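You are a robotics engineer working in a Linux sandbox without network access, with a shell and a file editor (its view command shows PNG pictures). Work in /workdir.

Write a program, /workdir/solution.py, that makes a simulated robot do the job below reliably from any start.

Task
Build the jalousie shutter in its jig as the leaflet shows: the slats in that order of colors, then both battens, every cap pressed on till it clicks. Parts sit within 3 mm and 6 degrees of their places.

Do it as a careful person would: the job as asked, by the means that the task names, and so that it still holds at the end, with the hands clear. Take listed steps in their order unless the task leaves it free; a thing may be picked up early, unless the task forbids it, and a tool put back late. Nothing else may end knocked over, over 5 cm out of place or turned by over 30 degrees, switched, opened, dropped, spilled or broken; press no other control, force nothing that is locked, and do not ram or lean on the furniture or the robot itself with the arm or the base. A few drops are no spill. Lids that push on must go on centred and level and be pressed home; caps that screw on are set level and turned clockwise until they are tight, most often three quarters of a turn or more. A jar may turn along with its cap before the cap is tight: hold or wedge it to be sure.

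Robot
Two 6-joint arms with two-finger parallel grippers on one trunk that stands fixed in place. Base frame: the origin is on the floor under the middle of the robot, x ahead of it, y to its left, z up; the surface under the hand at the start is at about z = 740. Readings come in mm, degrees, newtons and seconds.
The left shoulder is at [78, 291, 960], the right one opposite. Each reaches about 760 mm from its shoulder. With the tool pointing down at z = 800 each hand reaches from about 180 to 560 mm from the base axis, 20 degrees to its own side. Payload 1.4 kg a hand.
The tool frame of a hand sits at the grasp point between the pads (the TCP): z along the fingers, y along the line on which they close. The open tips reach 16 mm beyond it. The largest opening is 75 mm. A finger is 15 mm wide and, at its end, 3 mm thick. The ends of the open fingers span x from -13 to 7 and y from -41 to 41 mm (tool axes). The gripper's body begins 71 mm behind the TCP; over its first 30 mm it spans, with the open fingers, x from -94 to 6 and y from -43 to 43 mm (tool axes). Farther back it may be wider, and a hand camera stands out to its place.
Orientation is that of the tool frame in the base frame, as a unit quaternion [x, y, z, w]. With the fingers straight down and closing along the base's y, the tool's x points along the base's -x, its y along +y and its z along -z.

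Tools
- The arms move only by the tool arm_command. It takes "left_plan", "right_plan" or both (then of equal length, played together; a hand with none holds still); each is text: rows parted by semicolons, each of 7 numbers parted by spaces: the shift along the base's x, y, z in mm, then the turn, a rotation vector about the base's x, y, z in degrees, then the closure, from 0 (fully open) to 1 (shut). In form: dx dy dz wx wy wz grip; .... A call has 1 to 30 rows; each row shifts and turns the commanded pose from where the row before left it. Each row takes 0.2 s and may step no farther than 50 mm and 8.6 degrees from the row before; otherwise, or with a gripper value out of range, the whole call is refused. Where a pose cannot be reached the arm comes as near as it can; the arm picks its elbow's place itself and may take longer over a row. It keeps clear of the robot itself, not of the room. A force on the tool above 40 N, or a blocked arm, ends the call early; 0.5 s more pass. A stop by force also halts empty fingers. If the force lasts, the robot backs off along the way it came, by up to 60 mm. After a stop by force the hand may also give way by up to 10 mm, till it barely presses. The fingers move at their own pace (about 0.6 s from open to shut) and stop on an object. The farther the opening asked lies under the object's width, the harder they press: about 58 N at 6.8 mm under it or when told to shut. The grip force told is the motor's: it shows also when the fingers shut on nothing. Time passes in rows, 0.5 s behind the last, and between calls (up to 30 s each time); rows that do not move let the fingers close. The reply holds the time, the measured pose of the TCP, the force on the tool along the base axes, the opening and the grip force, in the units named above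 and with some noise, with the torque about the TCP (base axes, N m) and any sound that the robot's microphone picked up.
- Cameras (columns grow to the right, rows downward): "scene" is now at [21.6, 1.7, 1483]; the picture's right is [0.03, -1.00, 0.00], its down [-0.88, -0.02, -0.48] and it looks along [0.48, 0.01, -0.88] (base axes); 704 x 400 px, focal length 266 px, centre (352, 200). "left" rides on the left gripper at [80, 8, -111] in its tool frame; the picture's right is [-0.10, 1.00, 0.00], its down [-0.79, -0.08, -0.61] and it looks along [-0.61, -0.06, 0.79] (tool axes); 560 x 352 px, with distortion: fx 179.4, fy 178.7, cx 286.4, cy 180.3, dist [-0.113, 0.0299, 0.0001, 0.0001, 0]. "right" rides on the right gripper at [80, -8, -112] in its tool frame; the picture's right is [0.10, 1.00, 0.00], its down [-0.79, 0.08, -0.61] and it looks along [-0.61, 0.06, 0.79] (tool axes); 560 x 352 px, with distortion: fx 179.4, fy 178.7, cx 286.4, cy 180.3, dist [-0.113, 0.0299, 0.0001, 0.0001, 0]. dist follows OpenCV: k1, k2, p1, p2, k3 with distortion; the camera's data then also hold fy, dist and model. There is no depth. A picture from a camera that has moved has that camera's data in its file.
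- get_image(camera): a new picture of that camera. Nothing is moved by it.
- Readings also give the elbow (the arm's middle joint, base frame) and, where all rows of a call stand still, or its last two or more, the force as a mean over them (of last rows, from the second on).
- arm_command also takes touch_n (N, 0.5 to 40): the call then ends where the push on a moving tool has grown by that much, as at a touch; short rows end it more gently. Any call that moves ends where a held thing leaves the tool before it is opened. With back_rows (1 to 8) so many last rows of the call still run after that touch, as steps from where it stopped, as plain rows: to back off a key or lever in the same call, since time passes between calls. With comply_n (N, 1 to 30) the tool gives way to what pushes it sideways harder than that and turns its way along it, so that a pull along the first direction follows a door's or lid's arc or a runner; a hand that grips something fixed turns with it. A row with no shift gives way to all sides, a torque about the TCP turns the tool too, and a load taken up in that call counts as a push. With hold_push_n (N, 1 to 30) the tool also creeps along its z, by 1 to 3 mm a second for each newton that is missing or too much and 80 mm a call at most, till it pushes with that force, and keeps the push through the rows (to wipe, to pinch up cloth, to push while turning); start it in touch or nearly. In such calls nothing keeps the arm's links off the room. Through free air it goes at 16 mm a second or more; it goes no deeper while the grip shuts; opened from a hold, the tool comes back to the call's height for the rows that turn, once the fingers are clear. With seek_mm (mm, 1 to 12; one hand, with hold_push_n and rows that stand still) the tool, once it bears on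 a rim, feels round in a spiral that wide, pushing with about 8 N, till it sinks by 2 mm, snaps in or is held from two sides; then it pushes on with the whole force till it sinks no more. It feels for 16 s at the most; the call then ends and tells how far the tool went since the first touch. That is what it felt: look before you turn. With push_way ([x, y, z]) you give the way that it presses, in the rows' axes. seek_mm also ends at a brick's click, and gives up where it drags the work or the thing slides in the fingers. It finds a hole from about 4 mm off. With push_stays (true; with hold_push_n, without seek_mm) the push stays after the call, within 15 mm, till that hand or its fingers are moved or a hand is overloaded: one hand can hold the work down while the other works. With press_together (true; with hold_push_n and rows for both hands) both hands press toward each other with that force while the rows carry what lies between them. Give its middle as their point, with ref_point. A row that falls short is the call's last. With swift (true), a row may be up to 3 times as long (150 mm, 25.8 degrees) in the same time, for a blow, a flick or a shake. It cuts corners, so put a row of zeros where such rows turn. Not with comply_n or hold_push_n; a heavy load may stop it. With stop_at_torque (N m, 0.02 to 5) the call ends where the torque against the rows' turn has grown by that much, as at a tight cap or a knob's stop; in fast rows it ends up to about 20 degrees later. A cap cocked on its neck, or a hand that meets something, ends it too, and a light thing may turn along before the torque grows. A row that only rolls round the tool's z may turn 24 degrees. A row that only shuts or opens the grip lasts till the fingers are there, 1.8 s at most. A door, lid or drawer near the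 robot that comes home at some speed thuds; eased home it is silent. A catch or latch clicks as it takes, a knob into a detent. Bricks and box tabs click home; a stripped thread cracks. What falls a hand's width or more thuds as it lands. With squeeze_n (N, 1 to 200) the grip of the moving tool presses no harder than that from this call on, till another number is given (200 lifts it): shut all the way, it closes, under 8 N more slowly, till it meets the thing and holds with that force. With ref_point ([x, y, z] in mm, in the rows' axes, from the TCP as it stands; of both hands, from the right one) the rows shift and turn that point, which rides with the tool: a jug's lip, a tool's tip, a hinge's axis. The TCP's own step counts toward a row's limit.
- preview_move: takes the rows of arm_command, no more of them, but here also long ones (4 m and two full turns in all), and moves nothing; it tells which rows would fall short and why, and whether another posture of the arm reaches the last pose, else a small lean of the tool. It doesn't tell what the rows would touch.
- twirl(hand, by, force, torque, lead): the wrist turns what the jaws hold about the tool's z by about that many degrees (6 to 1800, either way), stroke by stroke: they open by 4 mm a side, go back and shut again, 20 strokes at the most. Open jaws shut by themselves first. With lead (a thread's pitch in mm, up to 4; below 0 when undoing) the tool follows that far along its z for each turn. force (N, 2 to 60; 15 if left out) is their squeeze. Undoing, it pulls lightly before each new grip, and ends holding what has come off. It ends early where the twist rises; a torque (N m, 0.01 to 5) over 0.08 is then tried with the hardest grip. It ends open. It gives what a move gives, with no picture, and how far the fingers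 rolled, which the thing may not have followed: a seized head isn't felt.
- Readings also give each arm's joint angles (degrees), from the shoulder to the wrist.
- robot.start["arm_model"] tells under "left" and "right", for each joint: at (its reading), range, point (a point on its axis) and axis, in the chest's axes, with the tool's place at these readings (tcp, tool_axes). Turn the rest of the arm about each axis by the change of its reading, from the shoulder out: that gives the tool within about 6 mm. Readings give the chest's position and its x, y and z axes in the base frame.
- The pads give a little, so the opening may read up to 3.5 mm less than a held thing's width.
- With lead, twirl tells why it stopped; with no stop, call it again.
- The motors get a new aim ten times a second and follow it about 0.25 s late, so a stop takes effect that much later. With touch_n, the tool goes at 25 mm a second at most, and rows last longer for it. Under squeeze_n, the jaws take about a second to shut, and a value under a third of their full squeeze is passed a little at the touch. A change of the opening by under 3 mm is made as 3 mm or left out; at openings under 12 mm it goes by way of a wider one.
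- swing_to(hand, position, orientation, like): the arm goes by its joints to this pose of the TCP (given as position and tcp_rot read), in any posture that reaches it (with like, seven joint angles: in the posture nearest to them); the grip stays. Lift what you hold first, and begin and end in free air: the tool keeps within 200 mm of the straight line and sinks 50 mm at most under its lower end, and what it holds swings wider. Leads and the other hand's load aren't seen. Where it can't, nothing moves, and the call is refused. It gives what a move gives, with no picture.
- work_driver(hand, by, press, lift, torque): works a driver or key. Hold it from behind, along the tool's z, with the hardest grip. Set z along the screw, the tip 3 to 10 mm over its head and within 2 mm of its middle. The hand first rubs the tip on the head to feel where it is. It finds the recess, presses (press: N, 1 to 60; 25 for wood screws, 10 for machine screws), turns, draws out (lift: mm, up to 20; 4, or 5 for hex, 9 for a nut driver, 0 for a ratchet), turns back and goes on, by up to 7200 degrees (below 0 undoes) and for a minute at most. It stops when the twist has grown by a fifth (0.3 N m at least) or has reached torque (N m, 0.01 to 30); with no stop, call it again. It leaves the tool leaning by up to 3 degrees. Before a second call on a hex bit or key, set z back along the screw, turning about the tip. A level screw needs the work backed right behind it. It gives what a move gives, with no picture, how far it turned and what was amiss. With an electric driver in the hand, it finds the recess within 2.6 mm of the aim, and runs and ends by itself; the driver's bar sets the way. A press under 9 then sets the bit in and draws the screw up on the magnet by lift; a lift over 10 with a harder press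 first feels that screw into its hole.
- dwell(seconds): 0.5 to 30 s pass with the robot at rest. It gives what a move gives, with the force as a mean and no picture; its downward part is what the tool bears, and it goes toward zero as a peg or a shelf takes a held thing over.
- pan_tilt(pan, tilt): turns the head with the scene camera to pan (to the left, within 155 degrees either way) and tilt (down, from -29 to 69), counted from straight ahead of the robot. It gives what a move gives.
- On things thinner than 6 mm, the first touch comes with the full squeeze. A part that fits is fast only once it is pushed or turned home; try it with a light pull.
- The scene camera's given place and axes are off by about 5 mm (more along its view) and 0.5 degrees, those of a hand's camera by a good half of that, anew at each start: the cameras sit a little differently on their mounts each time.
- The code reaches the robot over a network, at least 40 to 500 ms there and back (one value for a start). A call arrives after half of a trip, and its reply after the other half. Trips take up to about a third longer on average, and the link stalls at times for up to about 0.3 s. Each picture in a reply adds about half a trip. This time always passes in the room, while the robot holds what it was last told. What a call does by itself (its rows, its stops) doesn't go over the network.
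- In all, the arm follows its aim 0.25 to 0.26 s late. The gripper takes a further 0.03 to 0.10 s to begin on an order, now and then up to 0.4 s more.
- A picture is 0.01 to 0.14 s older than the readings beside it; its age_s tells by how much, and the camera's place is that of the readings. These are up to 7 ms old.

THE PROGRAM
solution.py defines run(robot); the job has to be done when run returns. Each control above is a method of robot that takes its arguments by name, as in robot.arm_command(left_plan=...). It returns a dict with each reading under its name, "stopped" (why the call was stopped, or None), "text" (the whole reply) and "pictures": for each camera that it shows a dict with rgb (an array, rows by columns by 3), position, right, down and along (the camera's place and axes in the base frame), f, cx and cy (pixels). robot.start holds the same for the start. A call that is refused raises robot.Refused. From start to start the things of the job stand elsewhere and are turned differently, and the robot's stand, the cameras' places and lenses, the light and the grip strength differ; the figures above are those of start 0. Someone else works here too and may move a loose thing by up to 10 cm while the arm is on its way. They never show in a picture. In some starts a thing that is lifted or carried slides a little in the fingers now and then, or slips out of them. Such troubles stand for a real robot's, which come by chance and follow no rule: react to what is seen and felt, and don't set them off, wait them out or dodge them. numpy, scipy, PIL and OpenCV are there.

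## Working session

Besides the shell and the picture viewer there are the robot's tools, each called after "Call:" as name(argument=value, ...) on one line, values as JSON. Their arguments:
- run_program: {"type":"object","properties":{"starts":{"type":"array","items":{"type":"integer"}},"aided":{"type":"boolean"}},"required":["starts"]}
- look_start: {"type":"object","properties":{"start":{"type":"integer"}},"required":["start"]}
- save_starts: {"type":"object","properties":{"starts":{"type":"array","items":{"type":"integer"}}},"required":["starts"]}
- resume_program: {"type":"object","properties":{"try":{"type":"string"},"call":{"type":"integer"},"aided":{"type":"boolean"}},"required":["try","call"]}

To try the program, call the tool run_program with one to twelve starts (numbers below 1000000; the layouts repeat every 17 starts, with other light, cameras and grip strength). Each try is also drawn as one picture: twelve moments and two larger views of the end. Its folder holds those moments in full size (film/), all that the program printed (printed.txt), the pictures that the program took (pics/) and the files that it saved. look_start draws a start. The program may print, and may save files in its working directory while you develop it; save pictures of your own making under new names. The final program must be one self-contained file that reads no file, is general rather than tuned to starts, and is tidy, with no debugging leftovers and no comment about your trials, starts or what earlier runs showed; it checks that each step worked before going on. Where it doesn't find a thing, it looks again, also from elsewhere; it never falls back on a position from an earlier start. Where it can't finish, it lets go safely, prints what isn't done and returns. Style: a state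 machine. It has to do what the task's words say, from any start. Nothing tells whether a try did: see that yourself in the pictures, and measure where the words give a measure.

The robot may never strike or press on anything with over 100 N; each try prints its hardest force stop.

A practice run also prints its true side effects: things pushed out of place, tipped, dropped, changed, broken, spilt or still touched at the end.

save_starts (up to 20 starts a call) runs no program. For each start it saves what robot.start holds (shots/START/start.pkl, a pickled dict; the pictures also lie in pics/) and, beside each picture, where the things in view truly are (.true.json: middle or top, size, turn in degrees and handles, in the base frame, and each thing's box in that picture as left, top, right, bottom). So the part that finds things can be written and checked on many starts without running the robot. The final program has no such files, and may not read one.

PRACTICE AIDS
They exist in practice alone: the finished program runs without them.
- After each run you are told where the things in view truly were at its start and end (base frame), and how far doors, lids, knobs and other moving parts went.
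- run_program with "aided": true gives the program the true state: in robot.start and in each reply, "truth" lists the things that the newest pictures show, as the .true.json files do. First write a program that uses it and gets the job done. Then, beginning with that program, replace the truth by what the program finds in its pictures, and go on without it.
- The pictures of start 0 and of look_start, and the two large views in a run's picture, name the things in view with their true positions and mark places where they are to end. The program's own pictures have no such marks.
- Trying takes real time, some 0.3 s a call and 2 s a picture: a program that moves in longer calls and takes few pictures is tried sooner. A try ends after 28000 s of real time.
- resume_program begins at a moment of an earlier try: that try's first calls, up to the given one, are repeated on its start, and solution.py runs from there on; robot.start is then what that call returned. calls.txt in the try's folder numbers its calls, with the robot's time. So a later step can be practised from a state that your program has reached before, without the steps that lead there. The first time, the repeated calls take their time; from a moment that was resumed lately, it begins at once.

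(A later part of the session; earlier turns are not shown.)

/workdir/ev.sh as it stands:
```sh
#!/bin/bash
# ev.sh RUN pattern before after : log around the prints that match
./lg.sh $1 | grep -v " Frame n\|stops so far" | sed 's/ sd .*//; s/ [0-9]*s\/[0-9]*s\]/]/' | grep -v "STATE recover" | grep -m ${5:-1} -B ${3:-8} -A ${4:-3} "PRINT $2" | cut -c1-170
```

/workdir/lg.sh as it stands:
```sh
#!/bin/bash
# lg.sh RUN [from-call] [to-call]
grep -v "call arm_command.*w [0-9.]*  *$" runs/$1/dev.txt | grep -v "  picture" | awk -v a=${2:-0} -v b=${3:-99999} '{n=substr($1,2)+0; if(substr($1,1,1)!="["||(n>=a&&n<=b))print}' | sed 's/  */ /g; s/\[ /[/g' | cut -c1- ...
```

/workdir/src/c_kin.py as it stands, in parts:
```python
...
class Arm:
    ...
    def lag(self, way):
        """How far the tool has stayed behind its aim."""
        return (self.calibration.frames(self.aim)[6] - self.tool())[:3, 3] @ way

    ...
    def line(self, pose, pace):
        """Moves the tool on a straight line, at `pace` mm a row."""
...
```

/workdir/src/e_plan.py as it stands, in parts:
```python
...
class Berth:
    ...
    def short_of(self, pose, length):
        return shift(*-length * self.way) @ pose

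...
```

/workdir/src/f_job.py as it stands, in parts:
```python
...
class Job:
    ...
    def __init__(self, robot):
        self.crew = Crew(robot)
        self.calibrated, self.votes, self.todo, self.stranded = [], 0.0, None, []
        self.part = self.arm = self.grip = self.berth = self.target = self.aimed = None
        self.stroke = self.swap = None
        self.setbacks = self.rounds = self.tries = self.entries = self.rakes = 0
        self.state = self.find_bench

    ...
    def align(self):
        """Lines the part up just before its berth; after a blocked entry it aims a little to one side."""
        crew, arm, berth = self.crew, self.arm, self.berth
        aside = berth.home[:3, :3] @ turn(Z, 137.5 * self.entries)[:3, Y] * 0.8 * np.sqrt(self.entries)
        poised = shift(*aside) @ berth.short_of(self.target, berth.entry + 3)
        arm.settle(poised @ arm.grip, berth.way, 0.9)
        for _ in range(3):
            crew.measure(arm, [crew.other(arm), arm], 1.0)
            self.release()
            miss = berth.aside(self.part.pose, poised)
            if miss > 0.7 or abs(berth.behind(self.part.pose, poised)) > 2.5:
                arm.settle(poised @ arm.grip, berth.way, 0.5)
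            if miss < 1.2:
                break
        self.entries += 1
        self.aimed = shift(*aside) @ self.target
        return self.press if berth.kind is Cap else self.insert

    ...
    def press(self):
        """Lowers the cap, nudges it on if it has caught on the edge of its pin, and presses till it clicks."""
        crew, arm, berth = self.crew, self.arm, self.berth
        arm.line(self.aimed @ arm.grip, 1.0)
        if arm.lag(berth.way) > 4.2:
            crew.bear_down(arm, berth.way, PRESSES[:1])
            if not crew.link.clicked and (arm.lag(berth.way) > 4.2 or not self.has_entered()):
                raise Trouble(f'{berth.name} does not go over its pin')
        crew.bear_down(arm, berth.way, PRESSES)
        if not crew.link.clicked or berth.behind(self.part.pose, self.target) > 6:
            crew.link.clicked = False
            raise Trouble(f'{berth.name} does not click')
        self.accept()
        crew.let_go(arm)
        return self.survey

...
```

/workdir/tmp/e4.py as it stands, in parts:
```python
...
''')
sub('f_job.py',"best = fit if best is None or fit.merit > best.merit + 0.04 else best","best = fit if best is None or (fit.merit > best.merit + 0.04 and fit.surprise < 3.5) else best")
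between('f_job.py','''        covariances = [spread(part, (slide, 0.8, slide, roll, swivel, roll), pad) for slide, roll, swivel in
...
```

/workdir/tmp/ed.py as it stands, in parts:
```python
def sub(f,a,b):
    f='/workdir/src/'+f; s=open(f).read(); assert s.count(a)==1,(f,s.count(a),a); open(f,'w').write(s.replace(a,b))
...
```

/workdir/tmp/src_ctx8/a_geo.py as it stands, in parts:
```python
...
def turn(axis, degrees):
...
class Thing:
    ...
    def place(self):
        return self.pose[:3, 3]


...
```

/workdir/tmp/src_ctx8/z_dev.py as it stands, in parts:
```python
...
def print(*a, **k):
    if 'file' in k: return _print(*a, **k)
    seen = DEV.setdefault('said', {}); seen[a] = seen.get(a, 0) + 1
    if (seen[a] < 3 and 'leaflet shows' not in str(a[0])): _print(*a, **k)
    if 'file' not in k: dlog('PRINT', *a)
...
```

```bash
cd /workdir; cat > tmp/e1.py <<'EOF'
exec(open('/workdir/tmp/ed.py').read())
sub('f_job.py','''        aside = berth.home[:3, :3] @ turn(Z, 137.5 * self.entries)[:3, Y] * 0.8 * np.sqrt(self.entries)
''','''        radius = (0.45 if berth.kind is Cap else 0.8) * np.sqrt(self.entries)
        aside = berth.home[:3, :3] @ turn(Z, 137.5 * self.entries)[:3, Y] * radius - 0.7 * self.drift
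''')
sub('f_job.py','''        """Lowers the cap, nudges it on if it has caught on the edge of its pin, and presses till it clicks."""
        crew, arm, berth = self.crew, self.arm, self.berth
        arm.line(self.aimed @ arm.grip, 1.0)
''','''        """Lowers the cap and presses till it clicks. If it catches on its pin it is aimed anew, and at last nudged."""
        crew, arm, berth = self.crew, self.arm, self.berth
        arm.line(berth.short_of(self.aimed, 3.0) @ arm.grip, 1.0)
        if arm.lag(berth.way) > 1.8 and self.entries % 4:
            self.drift = (self.part.place() - self.aimed[:3, 3]) * (1, 1, 0)
            return self.align
        arm.line(self.aimed @ arm.grip, 1.0)
''')
sub('f_job.py','''        self.tries = self.entries = self.rakes = 0
        crew.go_to''','''        self.tries = self.entries = self.drift = self.rakes = 0
        crew.go_to''')
sub('f_job.py','''self.setbacks = self.rounds = self.tries = self.entries = self.rakes = 0''','''self.setbacks = self.rounds = self.tries = self.entries = self.drift = self.rakes = 0''')
EOF
python3 tmp/e1.py; ls runs | tail -12; ./ev.sh 027_start107 "insert: slat 4" 14 2 2 | tail -60
```

```text
024_start0
025_start0
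026_start10
027_start102
027_start103
027_start104
027_start105
027_start106
027_start107
027_start108
027_start109
028_start106
[202] f121 Slat n=104 share=0.86 merit=0.78 [(47, 57), (53, 64)] moved [2.48 -1.51 1.74 0.7 0.07 0.06]
[202] locate True [-1.2 -26.3 87.9] truth err [-1.2 -0.3 -0.1] in berth axes [-1.19 -0.53 76.1 1.42 0.95 -1.11]
[202] STATE align slat 4 left
[207] settled left [-0.39 0.43 -1.69 0.21 0.05 -0.16] q [42. 64. 59. 17. 141. 8.]
[209] f123 Slat n=106 share=0.88 merit=0.79 [(55, 56), (49, 64)] moved [-0.02 0. 0.01 0.05 0.01 0.11]
[209] f124 Slat n=118 share=0.98 merit=0.95 [(41, 56), (58, 65)] moved [-0.67 -3.43 0.45 -1.2 -0.32 -2.51]
[209] locate True [-2.2 -18.5 69. ] truth err [-1.2 -3.5 -0. ] in berth axes [-2.15 -5.07 56.12 -0.99 -1.77 -2.28]
[214] settled left [0.55 -0.58 2.9 -0.04 -0.29 0.12] q [42. 67. 52. 25. 144. 12.]
[216] f126 Slat n=113 share=0.95 merit=0.89 [(48, 56), (45, 63)] moved [-0.11 -0.36 0.21 0.21 -0.15 -0.35]
[216] locate True [-0.2 -15.9 74.9] truth err [-1.2 -3.9 -0.1] in berth axes [-0.16 0.53 59.48 0.14 -0.53 -0.06]
[221] settled left [0.08 0.86 -1.12 0.11 0.04 -0.11] q [42. 67. 52. 25. 143. 12.]
[221] STATE insert slat 4 left
[222] line end left [0.23 -2.6 3.03 0.22 -0.29 -0.68]
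[223] line end left [0.76 -5.28 7.07 0.5 -0.25 -0.92]
[223] PRINT insert: slat 4 does not go in
[224] line end left [0.14 0.17 2.71 0.04 0.03 0.28]
[224] STATE carry slat 4 left
--
[229] f131 Slat n=110 share=0.88 merit=0.73 [(50, 61), (45, 64)] moved [0.36 0.72 -1.26 0.09 0.98 0.57]
[229] locate True [-0.3 -27.8 89.3] truth err [-1.3 -3.8 -0.7] in berth axes [-0.27 -1.03 78.1 -0.16 1.13 -0.38]
[229] STATE align slat 4 left
[230] settled left [-0.23 -0.28 -0.46 0.24 0.06 -0.06] q [42. 66. 54. 22. 144. 11.]
[232] f133 Slat n=113 share=0.93 merit=0.80 [(47, 58), (48, 64)] moved [0. 0. 0.07 -0.06 -0.15 -0.05]
[232] locate True [-1.7 -15.4 69.7] truth err [-0.7 -3.4 -0.3] in berth axes [-1.72 -2.03 54.91 0.15 -0.11 -0.11]
[233] settled left [-0.16 -0.13 0.48 -0.02 -0.14 0.18] q [42. 66. 54. 23. 144. 11.]
[235] f135 Slat n=113 share=0.92 merit=0.79 [(46, 58), (49, 65)] moved [-0.11 -0.02 -0.01 0.03 0.08 0.01]
[235] f136 Slat n=110 share=0.90 merit=0.75 [(46, 58), (45, 64)] moved [-0.12 -0.03 -0.01 0.05 0.08 0.01]
[235] f137 Slat n=111 share=0.91 merit=0.76 [(48, 58), (45, 64)] moved [-0.11 -0.02 -0.01 0.06 0.08 0.01]
[235] locate True [-1.1 -14.6 71.3] truth err [-1.1 -3.6 -0.7] in berth axes [-1.13 -0.51 55.8 0.03 0.06 0.04]
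[235] STATE insert slat 4 left
[236] line end left [0.39 -0.98 2.14 0.01 -0.31 -0.15]
[237] line end left [2.13 -3.6 6.2 0.03 -0.71 -0.53]
[237] PRINT insert: slat 4 does not go in
[238] line end left [-0.2 -0.19 1.44 -0.19 0.03 -0.28]
[238] STATE carry slat 4 left
```

```bash
cd /workdir; cat ovz.py | head -30; ./lg.sh 027_start107 196 262 | sed 's/ sd .*//' | cut -c1-170; python3 - <<'EOF'
import cv2,numpy as np
a=[cv2.imread(f'/workdir/runs/027_start107/ov/f{n}.jpg') for n in (123,124)]
im=np.hstack(a); print(im.shape); cv2.imwrite('/workdir/tmp/z.png',cv2.resize(im,None,fx=.8,fy=.8,interpolation=cv2.INTER_AREA))
EOF
```

```text
import cv2,numpy as np,sys
# ovz.py run fNNN ... [run fNNN ...] -> tmp/z.png ; crops around the marked points
out=[]; S=330
for a in sys.argv[1:]:
    if '_' in a: run=a; continue
    im=cv2.imread(f'runs/{run}/ov/f{int(a):03d}.jpg'); h=704 if im.shape[1]==1120 else 800
    for k in range(im.shape[0]//h):
        v=im[k*h:(k+1)*h]; b,g,r=[v[...,i].astype(int) for i in range(3)]
        m=((g>190)&(r<110)&(b<110))|((r>190)&(b>190)&(g<110)); m[:24]=0
        ys,xs=np.nonzero(m)
        if len(xs)<3: c=cv2.resize(v,(S,S))
        else:
            x0,x1=np.percentile(xs,(1,99)); y0,y1=np.percentile(ys,(1,99)); s=int(max(x1-x0,y1-y0,70)/2+22); cx,cy=int((x0+x1)/2),int((y0+y1)/2)
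            p=cv2.copyMakeBorder(v,s,s,s,s,cv2.BORDER_CONSTANT); c=cv2.resize(p[cy:cy+2*s,cx:cx+2*s],(S,S),interpolation=cv2.INTER_CUBIC)
        cv2.putText(c,f'{run[9:]}:{a}.{k}',(3,14),0,.5,(0,255,255),1); out.append(c)
cols=min(len(out),4 if len(out)>6 or len(out)==4 else 3); out+=[out[0]*0]*(-len(out)%cols)
cv2.imwrite('tmp/z.png',np.vstack([np.hstack(out[i:i+cols]) for i in range(0,len(out),cols)]))
[196 554s/770s] settled left [-0.9 -0.6 -1.44 0.17 0.12 0.19] q [-14. 28. 142. -45. 89. 3.]
[198 558s/775s] line end left [1.14 1.07 2.6 -0.11 -0.03 0.22]
[198 558s/775s] STATE carry slat 4 left
[198 558s/775s] STATE present slat 4 left
[201 570s/790s] f117 Frame n=203 share=0.97 merit=0.93 [(141, 145), (32, 32), (30, 32)] moved [-0.48 0.37 -0.21 0.07 0.08 0.06]
[202 570s/792s] f118 Frame n=231 share=0.89 merit=0.78 [(145, 165), (20, 32), (32, 32), (29, 32)] moved [-1.05 -0.39 -0.87 0.1 0.13 -0.08]
[202 570s/792s] f119 Slat n=102 share=0.84 merit=0.77 [(49, 57), (53, 64)] moved [2.48 -1.48 1.73 0.6 0.05 0.06]
[202 570s/793s] f120 Slat n=103 share=0.85 merit=0.78 [(47, 57), (53, 64)] moved [2.49 -1.52 1.74 0.68 0.06 0.04]
[202 570s/795s] f121 Slat n=104 share=0.86 merit=0.78 [(47, 57), (53, 64)] moved [2.48 -1.51 1.74 0.7 0.07 0.06]
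[202 570s/795s] locate True [-1.2 -26.3 87.9] truth err [-1.2 -0.3 -0.1] in berth axes [-1.19 -0.53 76.1 1.42 0.95 -1.11]
[202 570s/795s] STATE align slat 4 left
[207 587s/810s] settled left [-0.39 0.43 -1.69 0.21 0.05 -0.16] q [42. 64. 59. 17. 141. 8.]
[209 587s/813s] f122 Frame n=227 share=0.86 merit=0.70 [(159, 177), (8, 27), (26, 27), (30, 32)] moved [-0.79 -1.11 -0.64 -0.02 0.06 -0.18]
[209 587s/813s] f123 Slat n=106 share=0.88 merit=0.79 [(55, 56), (49, 64)] moved [-0.02 0. 0.01 0.05 0.01 0.11]
[209 587s/813s] f124 Slat n=118 share=0.98 merit=0.95 [(41, 56), (58, 65)] moved [-0.67 -3.43 0.45 -1.2 -0.32 -2.51]
[209 587s/813s] locate True [-2.2 -18.5 69. ] truth err [-1.2 -3.5 -0. ] in berth axes [-2.15 -5.07 56.12 -0.99 -1.77 -2.28]
[214 600s/828s] settled left [0.55 -0.58 2.9 -0.04 -0.29 0.12] q [42. 67. 52. 25. 144. 12.]
[216 600s/830s] f125 Frame n=213 share=0.83 merit=0.68 [(142, 165), (15, 32), (27, 27), (29, 32)] moved [-0.29 -0.9 0.54 -0.1 -0.03 -0.12]
[216 600s/830s] f126 Slat n=113 share=0.95 merit=0.89 [(48, 56), (45, 63)] moved [-0.11 -0.36 0.21 0.21 -0.15 -0.35]
[216 600s/830s] locate True [-0.2 -15.9 74.9] truth err [-1.2 -3.9 -0.1] in berth axes [-0.16 0.53 59.48 0.14 -0.53 -0.06]
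[221 613s/845s] settled left [0.08 0.86 -1.12 0.11 0.04 -0.11] q [42. 67. 52. 25. 143. 12.]
[221 613s/845s] STATE insert slat 4 left
[222 616s/849s] line end left [0.23 -2.6 3.03 0.22 -0.29 -0.68]
[223 618s/853s] line end left [0.76 -5.28 7.07 0.5 -0.25 -0.92]
[223 618s/853s] PRINT insert: slat 4 does not go in
[223 618s/853s] STATE recover slat 4 left
[224 621s/856s] line end left [0.14 0.17 2.71 0.04 0.03 0.28]
[224 621s/856s] STATE carry slat 4 left
[224 621s/856s] STATE present slat 4 left
[228 635s/872s] f127 Frame n=54 share=0.98 merit=0.83 [(26, 26), (27, 27), (1, 2)] moved [-0.27 -0.27 -0. 0.02 0.07 -0.02]
[229 635s/874s] f128 Frame n=227 share=0.90 merit=0.85 [(137, 157), (18, 32), (28, 32), (32, 32)] moved [-0.35 -0.47 0.2 -0.01 -0.07 -0.02]
[229 635s/874s] f129 Slat n=89 share=0.86 merit=0.63 [(44, 61), (40, 42)] moved [0.42 1.61 -1.05 0.29 0.79 1.28]
[229 635s/877s] f130 Slat n=110 share=0.88 merit=0.73 [(48, 61), (46, 64)] moved [0.36 0.71 -1.25 0.09 0.96 0.56]
[229 635s/881s] f131 Slat n=110 share=0.88 merit=0.73 [(50, 61), (45, 64)] moved [0.36 0.72 -1.26 0.09 0.98 0.57]
[229 635s/881s] locate True [-0.3 -27.8 89.3] truth err [-1.3 -3.8 -0.7] in berth axes [-0.27 -1.03 78.1 -0.16 1.13 -0.38]
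[229 635s/881s] STATE align slat 4 left
[230 643s/887s] settled left [-0.23 -0.28 -0.46 0.24 0.06 -0.06] q [42. 66. 54. 22. 144. 11.]
[232 643s/889s] f132 Frame n=216 share=0.84 merit=0.66 [(154, 171), (10, 27), (26, 27), (28, 32)] moved [-0.35 -0.48 -0.6 -0. 0.07 -0.13]
[232 643s/890s] f133 Slat n=113 share=0.93 merit=0.80 [(47, 58), (48, 64)] moved [0. 0. 0.07 -0.06 -0.15 -0.05]
[232 643s/890s] locate True [-1.7 -15.4 69.7] truth err [-0.7 -3.4 -0.3] in berth axes [-1.72 -2.03 54.91 0.15 -0.11 -0.11]
[233 646s/892s] settled left [-0.16 -0.13 0.48 -0.02 -0.14 0.18] q [42. 66. 54. 23. 144. 11.]
[235 646s/895s] f134 Frame n=221 share=0.87 merit=0.72 [(151, 168), (10, 27), (27, 27), (32, 32)] moved [-0.13 -0.21 -0.1 -0. 0. -0.03]
[235 646s/896s] f135 Slat n=113 share=0.92 merit=0.79 [(46, 58), (49, 65)] moved [-0.11 -0.02 -0.01 0.03 0.08 0.01]
[235 646s/897s] f136 Slat n=110 share=0.90 merit=0.75 [(46, 58), (45, 64)] moved [-0.12 -0.03 -0.01 0.05 0.08 0.01]
[235 646s/899s] f137 Slat n=111 share=0.91 merit=0.76 [(48, 58), (45, 64)] moved [-0.11 -0.02 -0.01 0.06 0.08 0.01]
[235 646s/899s] locate True [-1.1 -14.6 71.3] truth err [-1.1 -3.6 -0.7] in berth axes [-1.13 -0.51 55.8 0.03 0.06 0.04]
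[235 646s/899s] STATE insert slat 4 left
[236 654s/906s] line end left [0.39 -0.98 2.14 0.01 -0.31 -0.15]
[237 657s/910s] line end left [2.13 -3.6 6.2 0.03 -0.71 -0.53]
[237 657s/910s] PRINT insert: slat 4 does not go in
[237 657s/910s] STATE recover slat 4 left
[238 660s/914s] line end left [-0.2 -0.19 1.44 -0.19 0.03 -0.28]
[238 660s/914s] STATE carry slat 4 left
[238 660s/914s] STATE present slat 4 left
[242 674s/930s] f138 Frame n=86 share=0.91 merit=0.78 [(40, 40), (21, 27), (26, 28)] moved [-0.13 -0.11 0.12 0.01 -0. 0.01]
[243 674s/932s] f139 Frame n=231 share=0.89 merit=0.83 [(141, 164), (22, 32), (32, 32), (32, 32)] moved [-0.26 -0.13 0.2 0.03 -0.03 0.03]
[243 674s/934s] f140 Slat n=110 share=0.88 merit=0.72 [(47, 60), (44, 65)] moved [0.02 -0.01 0.02 0.02 -0.04 -0.02]
[243 674s/938s] f141 Slat n=104 share=0.84 merit=0.72 [(57, 60), (47, 64)] moved [0.09 2.65 0.29 1.05 -0.33 1.98]
[243 674s/943s] f142 Slat n=105 share=0.85 merit=0.74 [(56, 60), (48, 64)] moved [0.1 2.69 0.29 1.06 -0.34 2.02]
[243 674s/943s] locate True [-0.7 -28. 88.8] truth err [-0.7 -4. -1.2] in berth axes [-0.65 -1.44 77.75 -0.15 0. -0.18]
[243 674s/943s] STATE align slat 4 left
[244 682s/950s] settled left [-0.17 0.08 -0.46 0.15 -0.16 0.04] q [42. 66. 54. 22. 144. 11.]
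[246 682s/953s] f143 Frame n=222 share=0.88 merit=0.77 [(150, 167), (10, 27), (27, 27), (28, 32)] moved [-0.32 -0.57 -0.13 -0.03 0.01 -0.09]
[246 682s/954s] f144 Slat n=105 share=0.89 merit=0.73 [(38, 54), (44, 64)] moved [-0.12 -0.23 0.47 -0.06 -0.32 -0.15]
[246 682s/956s] f145 Slat n=96 share=0.81 merit=0.59 [(47, 55), (45, 64)] moved [-0.04 2.17 0.49 0.11 -0.37 1.83]
[246 682s/960s] f146 Slat n=100 share=0.84 merit=0.67 [(39, 55), (41, 64)] moved [-0.08 -0.2 0.5 -0.01 -0.35 -0.11]
[246 682s/960s] locate True [0.3 -14.6 70.7] truth err [-0.7 -3.6 -0.3] in berth axes [0.28 -0.86 55.29 0.09 -0.5 0.13]
[247 689s/965s] settled left [-0.21 -0.24 0.39 -0.21 0.01 -0.03] q [42. 66. 53. 23. 143. 11.]
[249 689s/967s] f147 Frame n=223 share=0.87 merit=0.77 [(149, 166), (12, 30), (27, 27), (30, 32)] moved [-0.02 0.05 -0.34 0.01 0.02 -0. ]
[249 689s/968s] f148 Slat n=106 share=0.90 merit=0.74 [(39, 54), (45, 64)] moved [0. -0.11 0.1 0.07 -0.07 -0.08]
[249 689s/968s] f149 Slat n=107 share=0.89 merit=0.81 [(52, 56), (53, 64)] moved [0.2 2.85 0.14 0.68 -0.13 2.28]
[249 689s/968s] locate True [0.8 -11.4 71.3] truth err [-1.2 -1.4 -0.7] in berth axes [0.81 2.12 53.94 0.48 1.2 1.88]
[254 702s/981s] settled left [-1.07 1.12 -1.76 0.07 0.16 0.02] q [42. 64. 58. 18. 142. 9.]
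[256 702s/984s] f150 Frame n=221 share=0.85 merit=0.70 [(156, 175), (8, 27), (27, 27), (26, 32)] moved [-0.21 -0.36 -0.23 -0.01 -0.01 -0.04]
[256 702s/984s] f151 Slat n=102 share=0.85 merit=0.71 [(55, 56), (45, 64)] moved [0.2 0.14 0.25 0.41 -0.11 0.1 ]
[256 702s/984s] f152 Slat n=95 share=0.98 merit=0.94 [(36, 55), (42, 42)] moved [0.19 -0.15 0.28 -0.41 -0.05 -0.06]
[256 702s/984s] locate True [-0.3 -13.8 69.6] truth err [-0.3 -0.8 -0.4] in berth axes [-0.26 -0.79 53.93 -0.31 0.03 -0.1 ]
[261 715s/999s] settled left [-0.33 0.03 -0.92 0.14 0.13 0.08] q [42. 65. 57. 19. 142. 9.]
[261 715s/999s] STATE insert slat 4 left
[262 718s/1003s] line end left [0.38 0.7 0.33 0.07 0.02 0.16]
(1408, 2240, 3)
```

View /workdir/tmp/z.png

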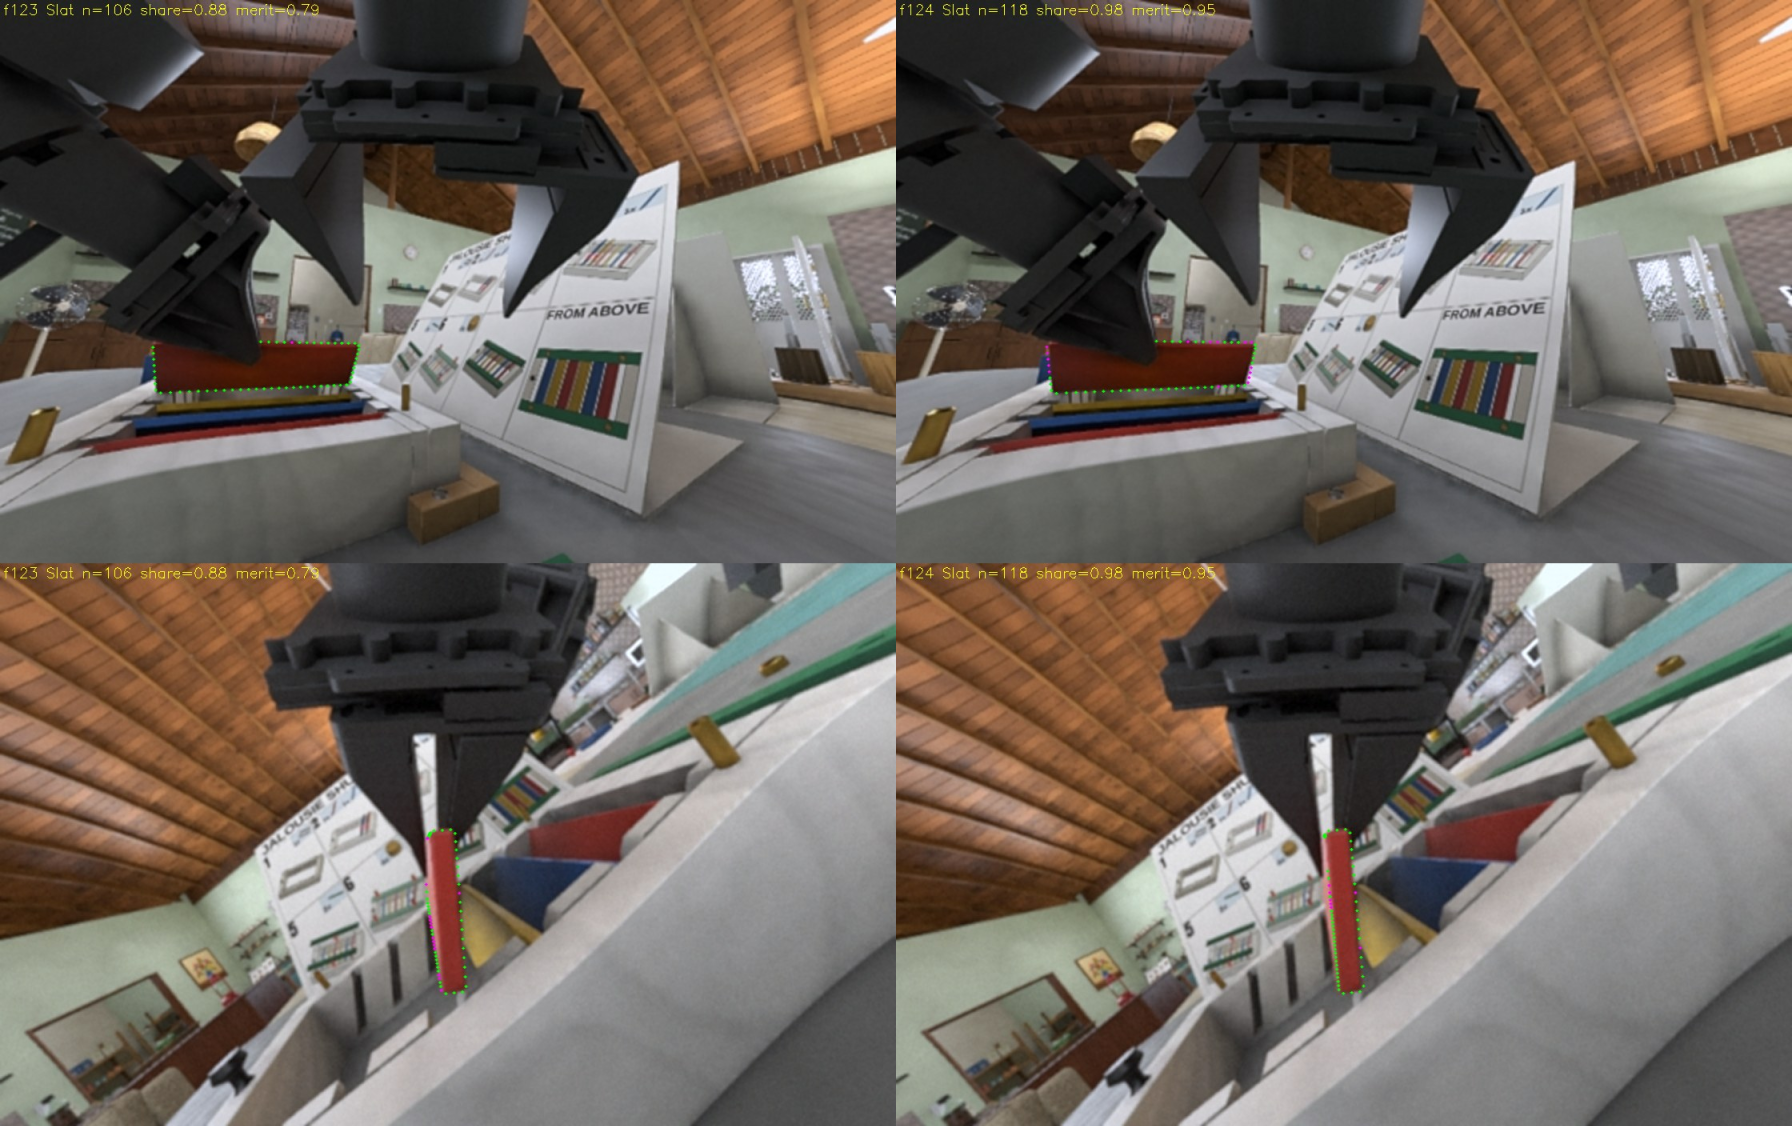

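```bash
cd /workdir; grep PRINT runs/027_start107/dev.txt | cut -c1-150; ./ev.sh 027_start107 "insert: the far" 9 0 3 | tail -50
```

```text
[45 133s/165s] PRINT the leaflet shows, from the right: red, blue, yellow, red, yellow, blue
[223 618s/853s] PRINT insert: slat 4 does not go in
[237 657s/910s] PRINT insert: slat 4 does not go in
[373 1018s/1416s] PRINT insert: the far batten does not go in
[406 1108s/1583s] PRINT insert: the far batten has not gone in at both ends
[421 1161s/1687s] PRINT insert: the far batten does not go in
[590 1629s/2400s] PRINT pick: the part is not where it was seen
[659 1805s/2683s] PRINT the shutter is built
[365] settled left [0.13 0.32 -0.07 0.12 0.17 0.1 ] q [-4. 84. 62. -57. 34. 94.]
[367] f224 Batten n=154 share=0.92 merit=0.69 [(75, 84), (80, 83)] moved [0.63 -0.74 0.07 -0.04 -0. -0.23]
[367] f225 Batten n=146 share=0.90 merit=0.66 [(75, 84), (71, 78)] moved [1.08 -1.76 -0.13 0.02 0.61 -0.2 ]
[367] f226 Batten n=150 share=0.91 merit=0.68 [(71, 86), (75, 79)] moved [1.14 -2.03 -0.16 0.03 0.56 -0.18]
[367] locate True [83.5 -0.5 71.2] truth err [-0.5 -1.5 0.2] in berth axes [-0.52 -1.04 19.68 0.23 -0.17 0. ]
[372] settled left [0.09 -0.04 -0.34 0.01 0.15 0.07] q [-5. 84. 63. -57. 34. 94.]
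[372] STATE insert the far batten left
[373] call arm_command left 10 F [-8.9, -2.0, 11.9] w 7.9 ['the left forearm leant on something, up to 11 N']
[373] line end left [0.95 0.35 7.47 -0.36 -0.85 -0.26]
[373] PRINT insert: the far batten does not go in
--
[402] line end left [2.03 -0.52 4.99 -0.78 -0.2 0.51]
[403] call arm_command left 14 F [10.3, 2.1, -0.1] w 7.9 ['the left forearm leant on something, up to 7 N']
[403] line end left [0.19 -0.33 4.41 -0.85 0.14 -0.21]
[404] call arm_command left 9 F [-12.4, -4.0, 11.5] w 7.9 ['the left forearm leant on something, up to 11 N']
[404] line end left [1.15 -0.1 3.44 -0.36 -0.3 0.12]
[406] f249 Batten n=132 share=0.81 merit=0.65 [(86, 112), (46, 51)] moved [0.03 -0.55 -0.02 -0.01 0.09 -0.01]
[406] f250 Batten n=132 share=0.81 merit=0.65 [(86, 112), (46, 51)] moved [0.08 -0.59 -0.04 -0. 0.13 -0. ]
[406] f251 Batten n=133 share=0.82 merit=0.65 [(86, 112), (46, 51)] moved [0.03 -0.56 -0.03 -0.01 0.14 -0.01]
[406] locate True [84.1 -0.8 65.4] truth err [1.1 -1.8 0.4] in berth axes [-0.8 -1.59 13.89 -0.34 0.36 0.11]
[406] PRINT insert: the far batten has not gone in at both ends
--
[416] settled left [0.36 -0.14 0.62 -0.07 -0.08 0.04] q [-4. 83. 65. -58. 34. 94.]
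[418] f262 Batten n=144 share=0.75 merit=0.53 [(72, 115), (71, 77)] moved [0.45 0.29 -0.03 0.01 0.05 0.08]
[418] f263 Batten n=144 share=0.75 merit=0.53 [(72, 115), (71, 77)] moved [0.73 0.54 -0.1 0.03 0.21 -0.01]
[418] f264 Batten n=142 share=0.75 merit=0.53 [(69, 115), (69, 74)] moved [0.77 0.71 -0.2 0.04 0.72 0.02]
[418] locate True [82.9 1.2 72.3] truth err [0.9 0.2 0.3] in berth axes [1.23 -0.42 20.78 -0.03 0. 0.13]
[420] settled left [-0.26 -0.04 0.13 -0. -0.01 -0.21] q [-4. 83. 65. -58. 34. 94.]
[420] STATE insert the far batten left
[421] call arm_command left 11 F [-12.1, -1.2, 12.0] w 7.9 ['the left forearm leant on something, up to 14 N']
[421] line end left [0.49 -0.24 8.11 0.15 -2.19 -0.37]
[421] PRINT insert: the far batten does not go in
```

```bash
cd /workdir; grep -c "leant" runs/02[1-8]*/dev.txt | grep -v ":0"; grep -h "leant" runs/02[1-8]*/dev.txt | sed 's/  */ /g' | cut -c1-170 | head -40; grep -ho "\['.*'\]" runs/02[1-8]*/dev.txt | sed 's/[0-9.]\+/N/g' | sort | uniq -c | sort -rn | head -20
```

```text
runs/021_start15/dev.txt:6
runs/021_start16/dev.txt:1
runs/027_start105/dev.txt:2
runs/027_start107/dev.txt:9
[365 948s/1505s] call arm_command left 10 F [-8.7, -0.4, 11.4] w 7.9 ['the left forearm leant on something, up to 14 N']
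[366 951s/1509s] call arm_command left 9 F [12.7, 0.7, -1.2] w 7.9 ['the left forearm leant on something, up to 14 N']
[380 996s/1595s] call arm_command left 10 F [-12.9, -0.9, 12.2] w 7.9 ['the left forearm leant on something, up to 15 N']
[381 999s/1599s] call arm_command left 9 F [11.8, 1.2, -1.8] w 7.9 ['the left forearm leant on something, up to 13 N']
[401 1064s/1727s] call arm_command left 10 F [-13.0, -1.6, 12.3] w 7.9 ['the left forearm leant on something, up to 13 N']
[402 1066s/1731s] call arm_command left 9 F [7.3, 0.9, -0.8] w 7.9 ['the left forearm leant on something, up to 12 N']
[308 830s/1291s] call arm_command left 13 F [-13.2, -2.1, 9.4] w 8.0 ['the left forearm leant on something, up to 4 N']
[276 699s/973s] call arm_command left 3 F [8.7, 2.3, -7.3] w 8.1 ['the left forearm leant on something, up to 4 N']
[278 703s/983s] call arm_command left 7 F [8.5, 1.5, -6.9] w 16.1 ['the left forearm leant on something, up to 5 N']
[373 1018s/1416s] call arm_command left 10 F [-8.9, -2.0, 11.9] w 7.9 ['the left forearm leant on something, up to 11 N']
[374 1021s/1420s] call arm_command left 9 F [10.6, 2.0, -2.3] w 7.9 ['the left forearm leant on something, up to 11 N']
[399 1093s/1530s] call arm_command left 10 F [7.9, 0.5, 0.6] w 7.9 ['the left forearm leant on something, up to 5 N']
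[402 1101s/1556s] call arm_command left 8 F [-10.7, -1.5, 9.6] w 8.1 ['the left forearm leant on something, up to 12 N']
[403 1105s/1567s] call arm_command left 14 F [10.3, 2.1, -0.1] w 7.9 ['the left forearm leant on something, up to 7 N']
[404 1108s/1575s] call arm_command left 9 F [-12.4, -4.0, 11.5] w 7.9 ['the left forearm leant on something, up to 11 N']
[407 1116s/1604s] call arm_command left 9 F [5.6, 0.3, -1.5] w 7.9 ['the left forearm leant on something, up to 9 N']
[421 1161s/1687s] call arm_command left 11 F [-12.1, -1.2, 12.0] w 7.9 ['the left forearm leant on something, up to 14 N']
[422 1164s/1691s] call arm_command left 9 F [10.4, 0.5, -2.2] w 7.9 ['the left forearm leant on something, up to 13 N']
    747 ['stops so far: N, the hardest at N N']
     62 ['heard: snap']
     18 ['the left forearm leant on something, up to N N']
      5 ['heard: snap', 'stops so far: N, the hardest at N N']
      3 ['stops so far: N, the hardest at N N', 'stopped in row N (left hand): the force on the tool passed its limit at N N (the readings are from after the stop); the commanded pose is now the measured one']
      3 ['right hand out of reach, approached as far as the arm can: row N (row N: the arm would meet the other arm; short by N mm and N degrees)']
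      2 ['stops so far: N, the hardest at N N', 'stopped (left hand): the force on the tool passed its limit at N N (the readings are from after the stop); the commanded pose is now the measured one']
      2 ['stopped in row N (left hand): the held thing left the tool; the commanded pose is now the measured one']
      2 ['heard: thud', 'stops so far: N, the hardest at N N', 'stopped in row N (left hand): the held thing left the tool; the commanded pose is now the measured one']
      1 ['stopped in row N (right hand): the held thing left the tool; the commanded pose is now the measured one']
      1 ['left hand out of reach, approached as far as the arm can: row N (row N: joint N at its end (N is at the shoulder); short by N mm and N degrees)', 'stops so far: N, the hardest at N N']
```

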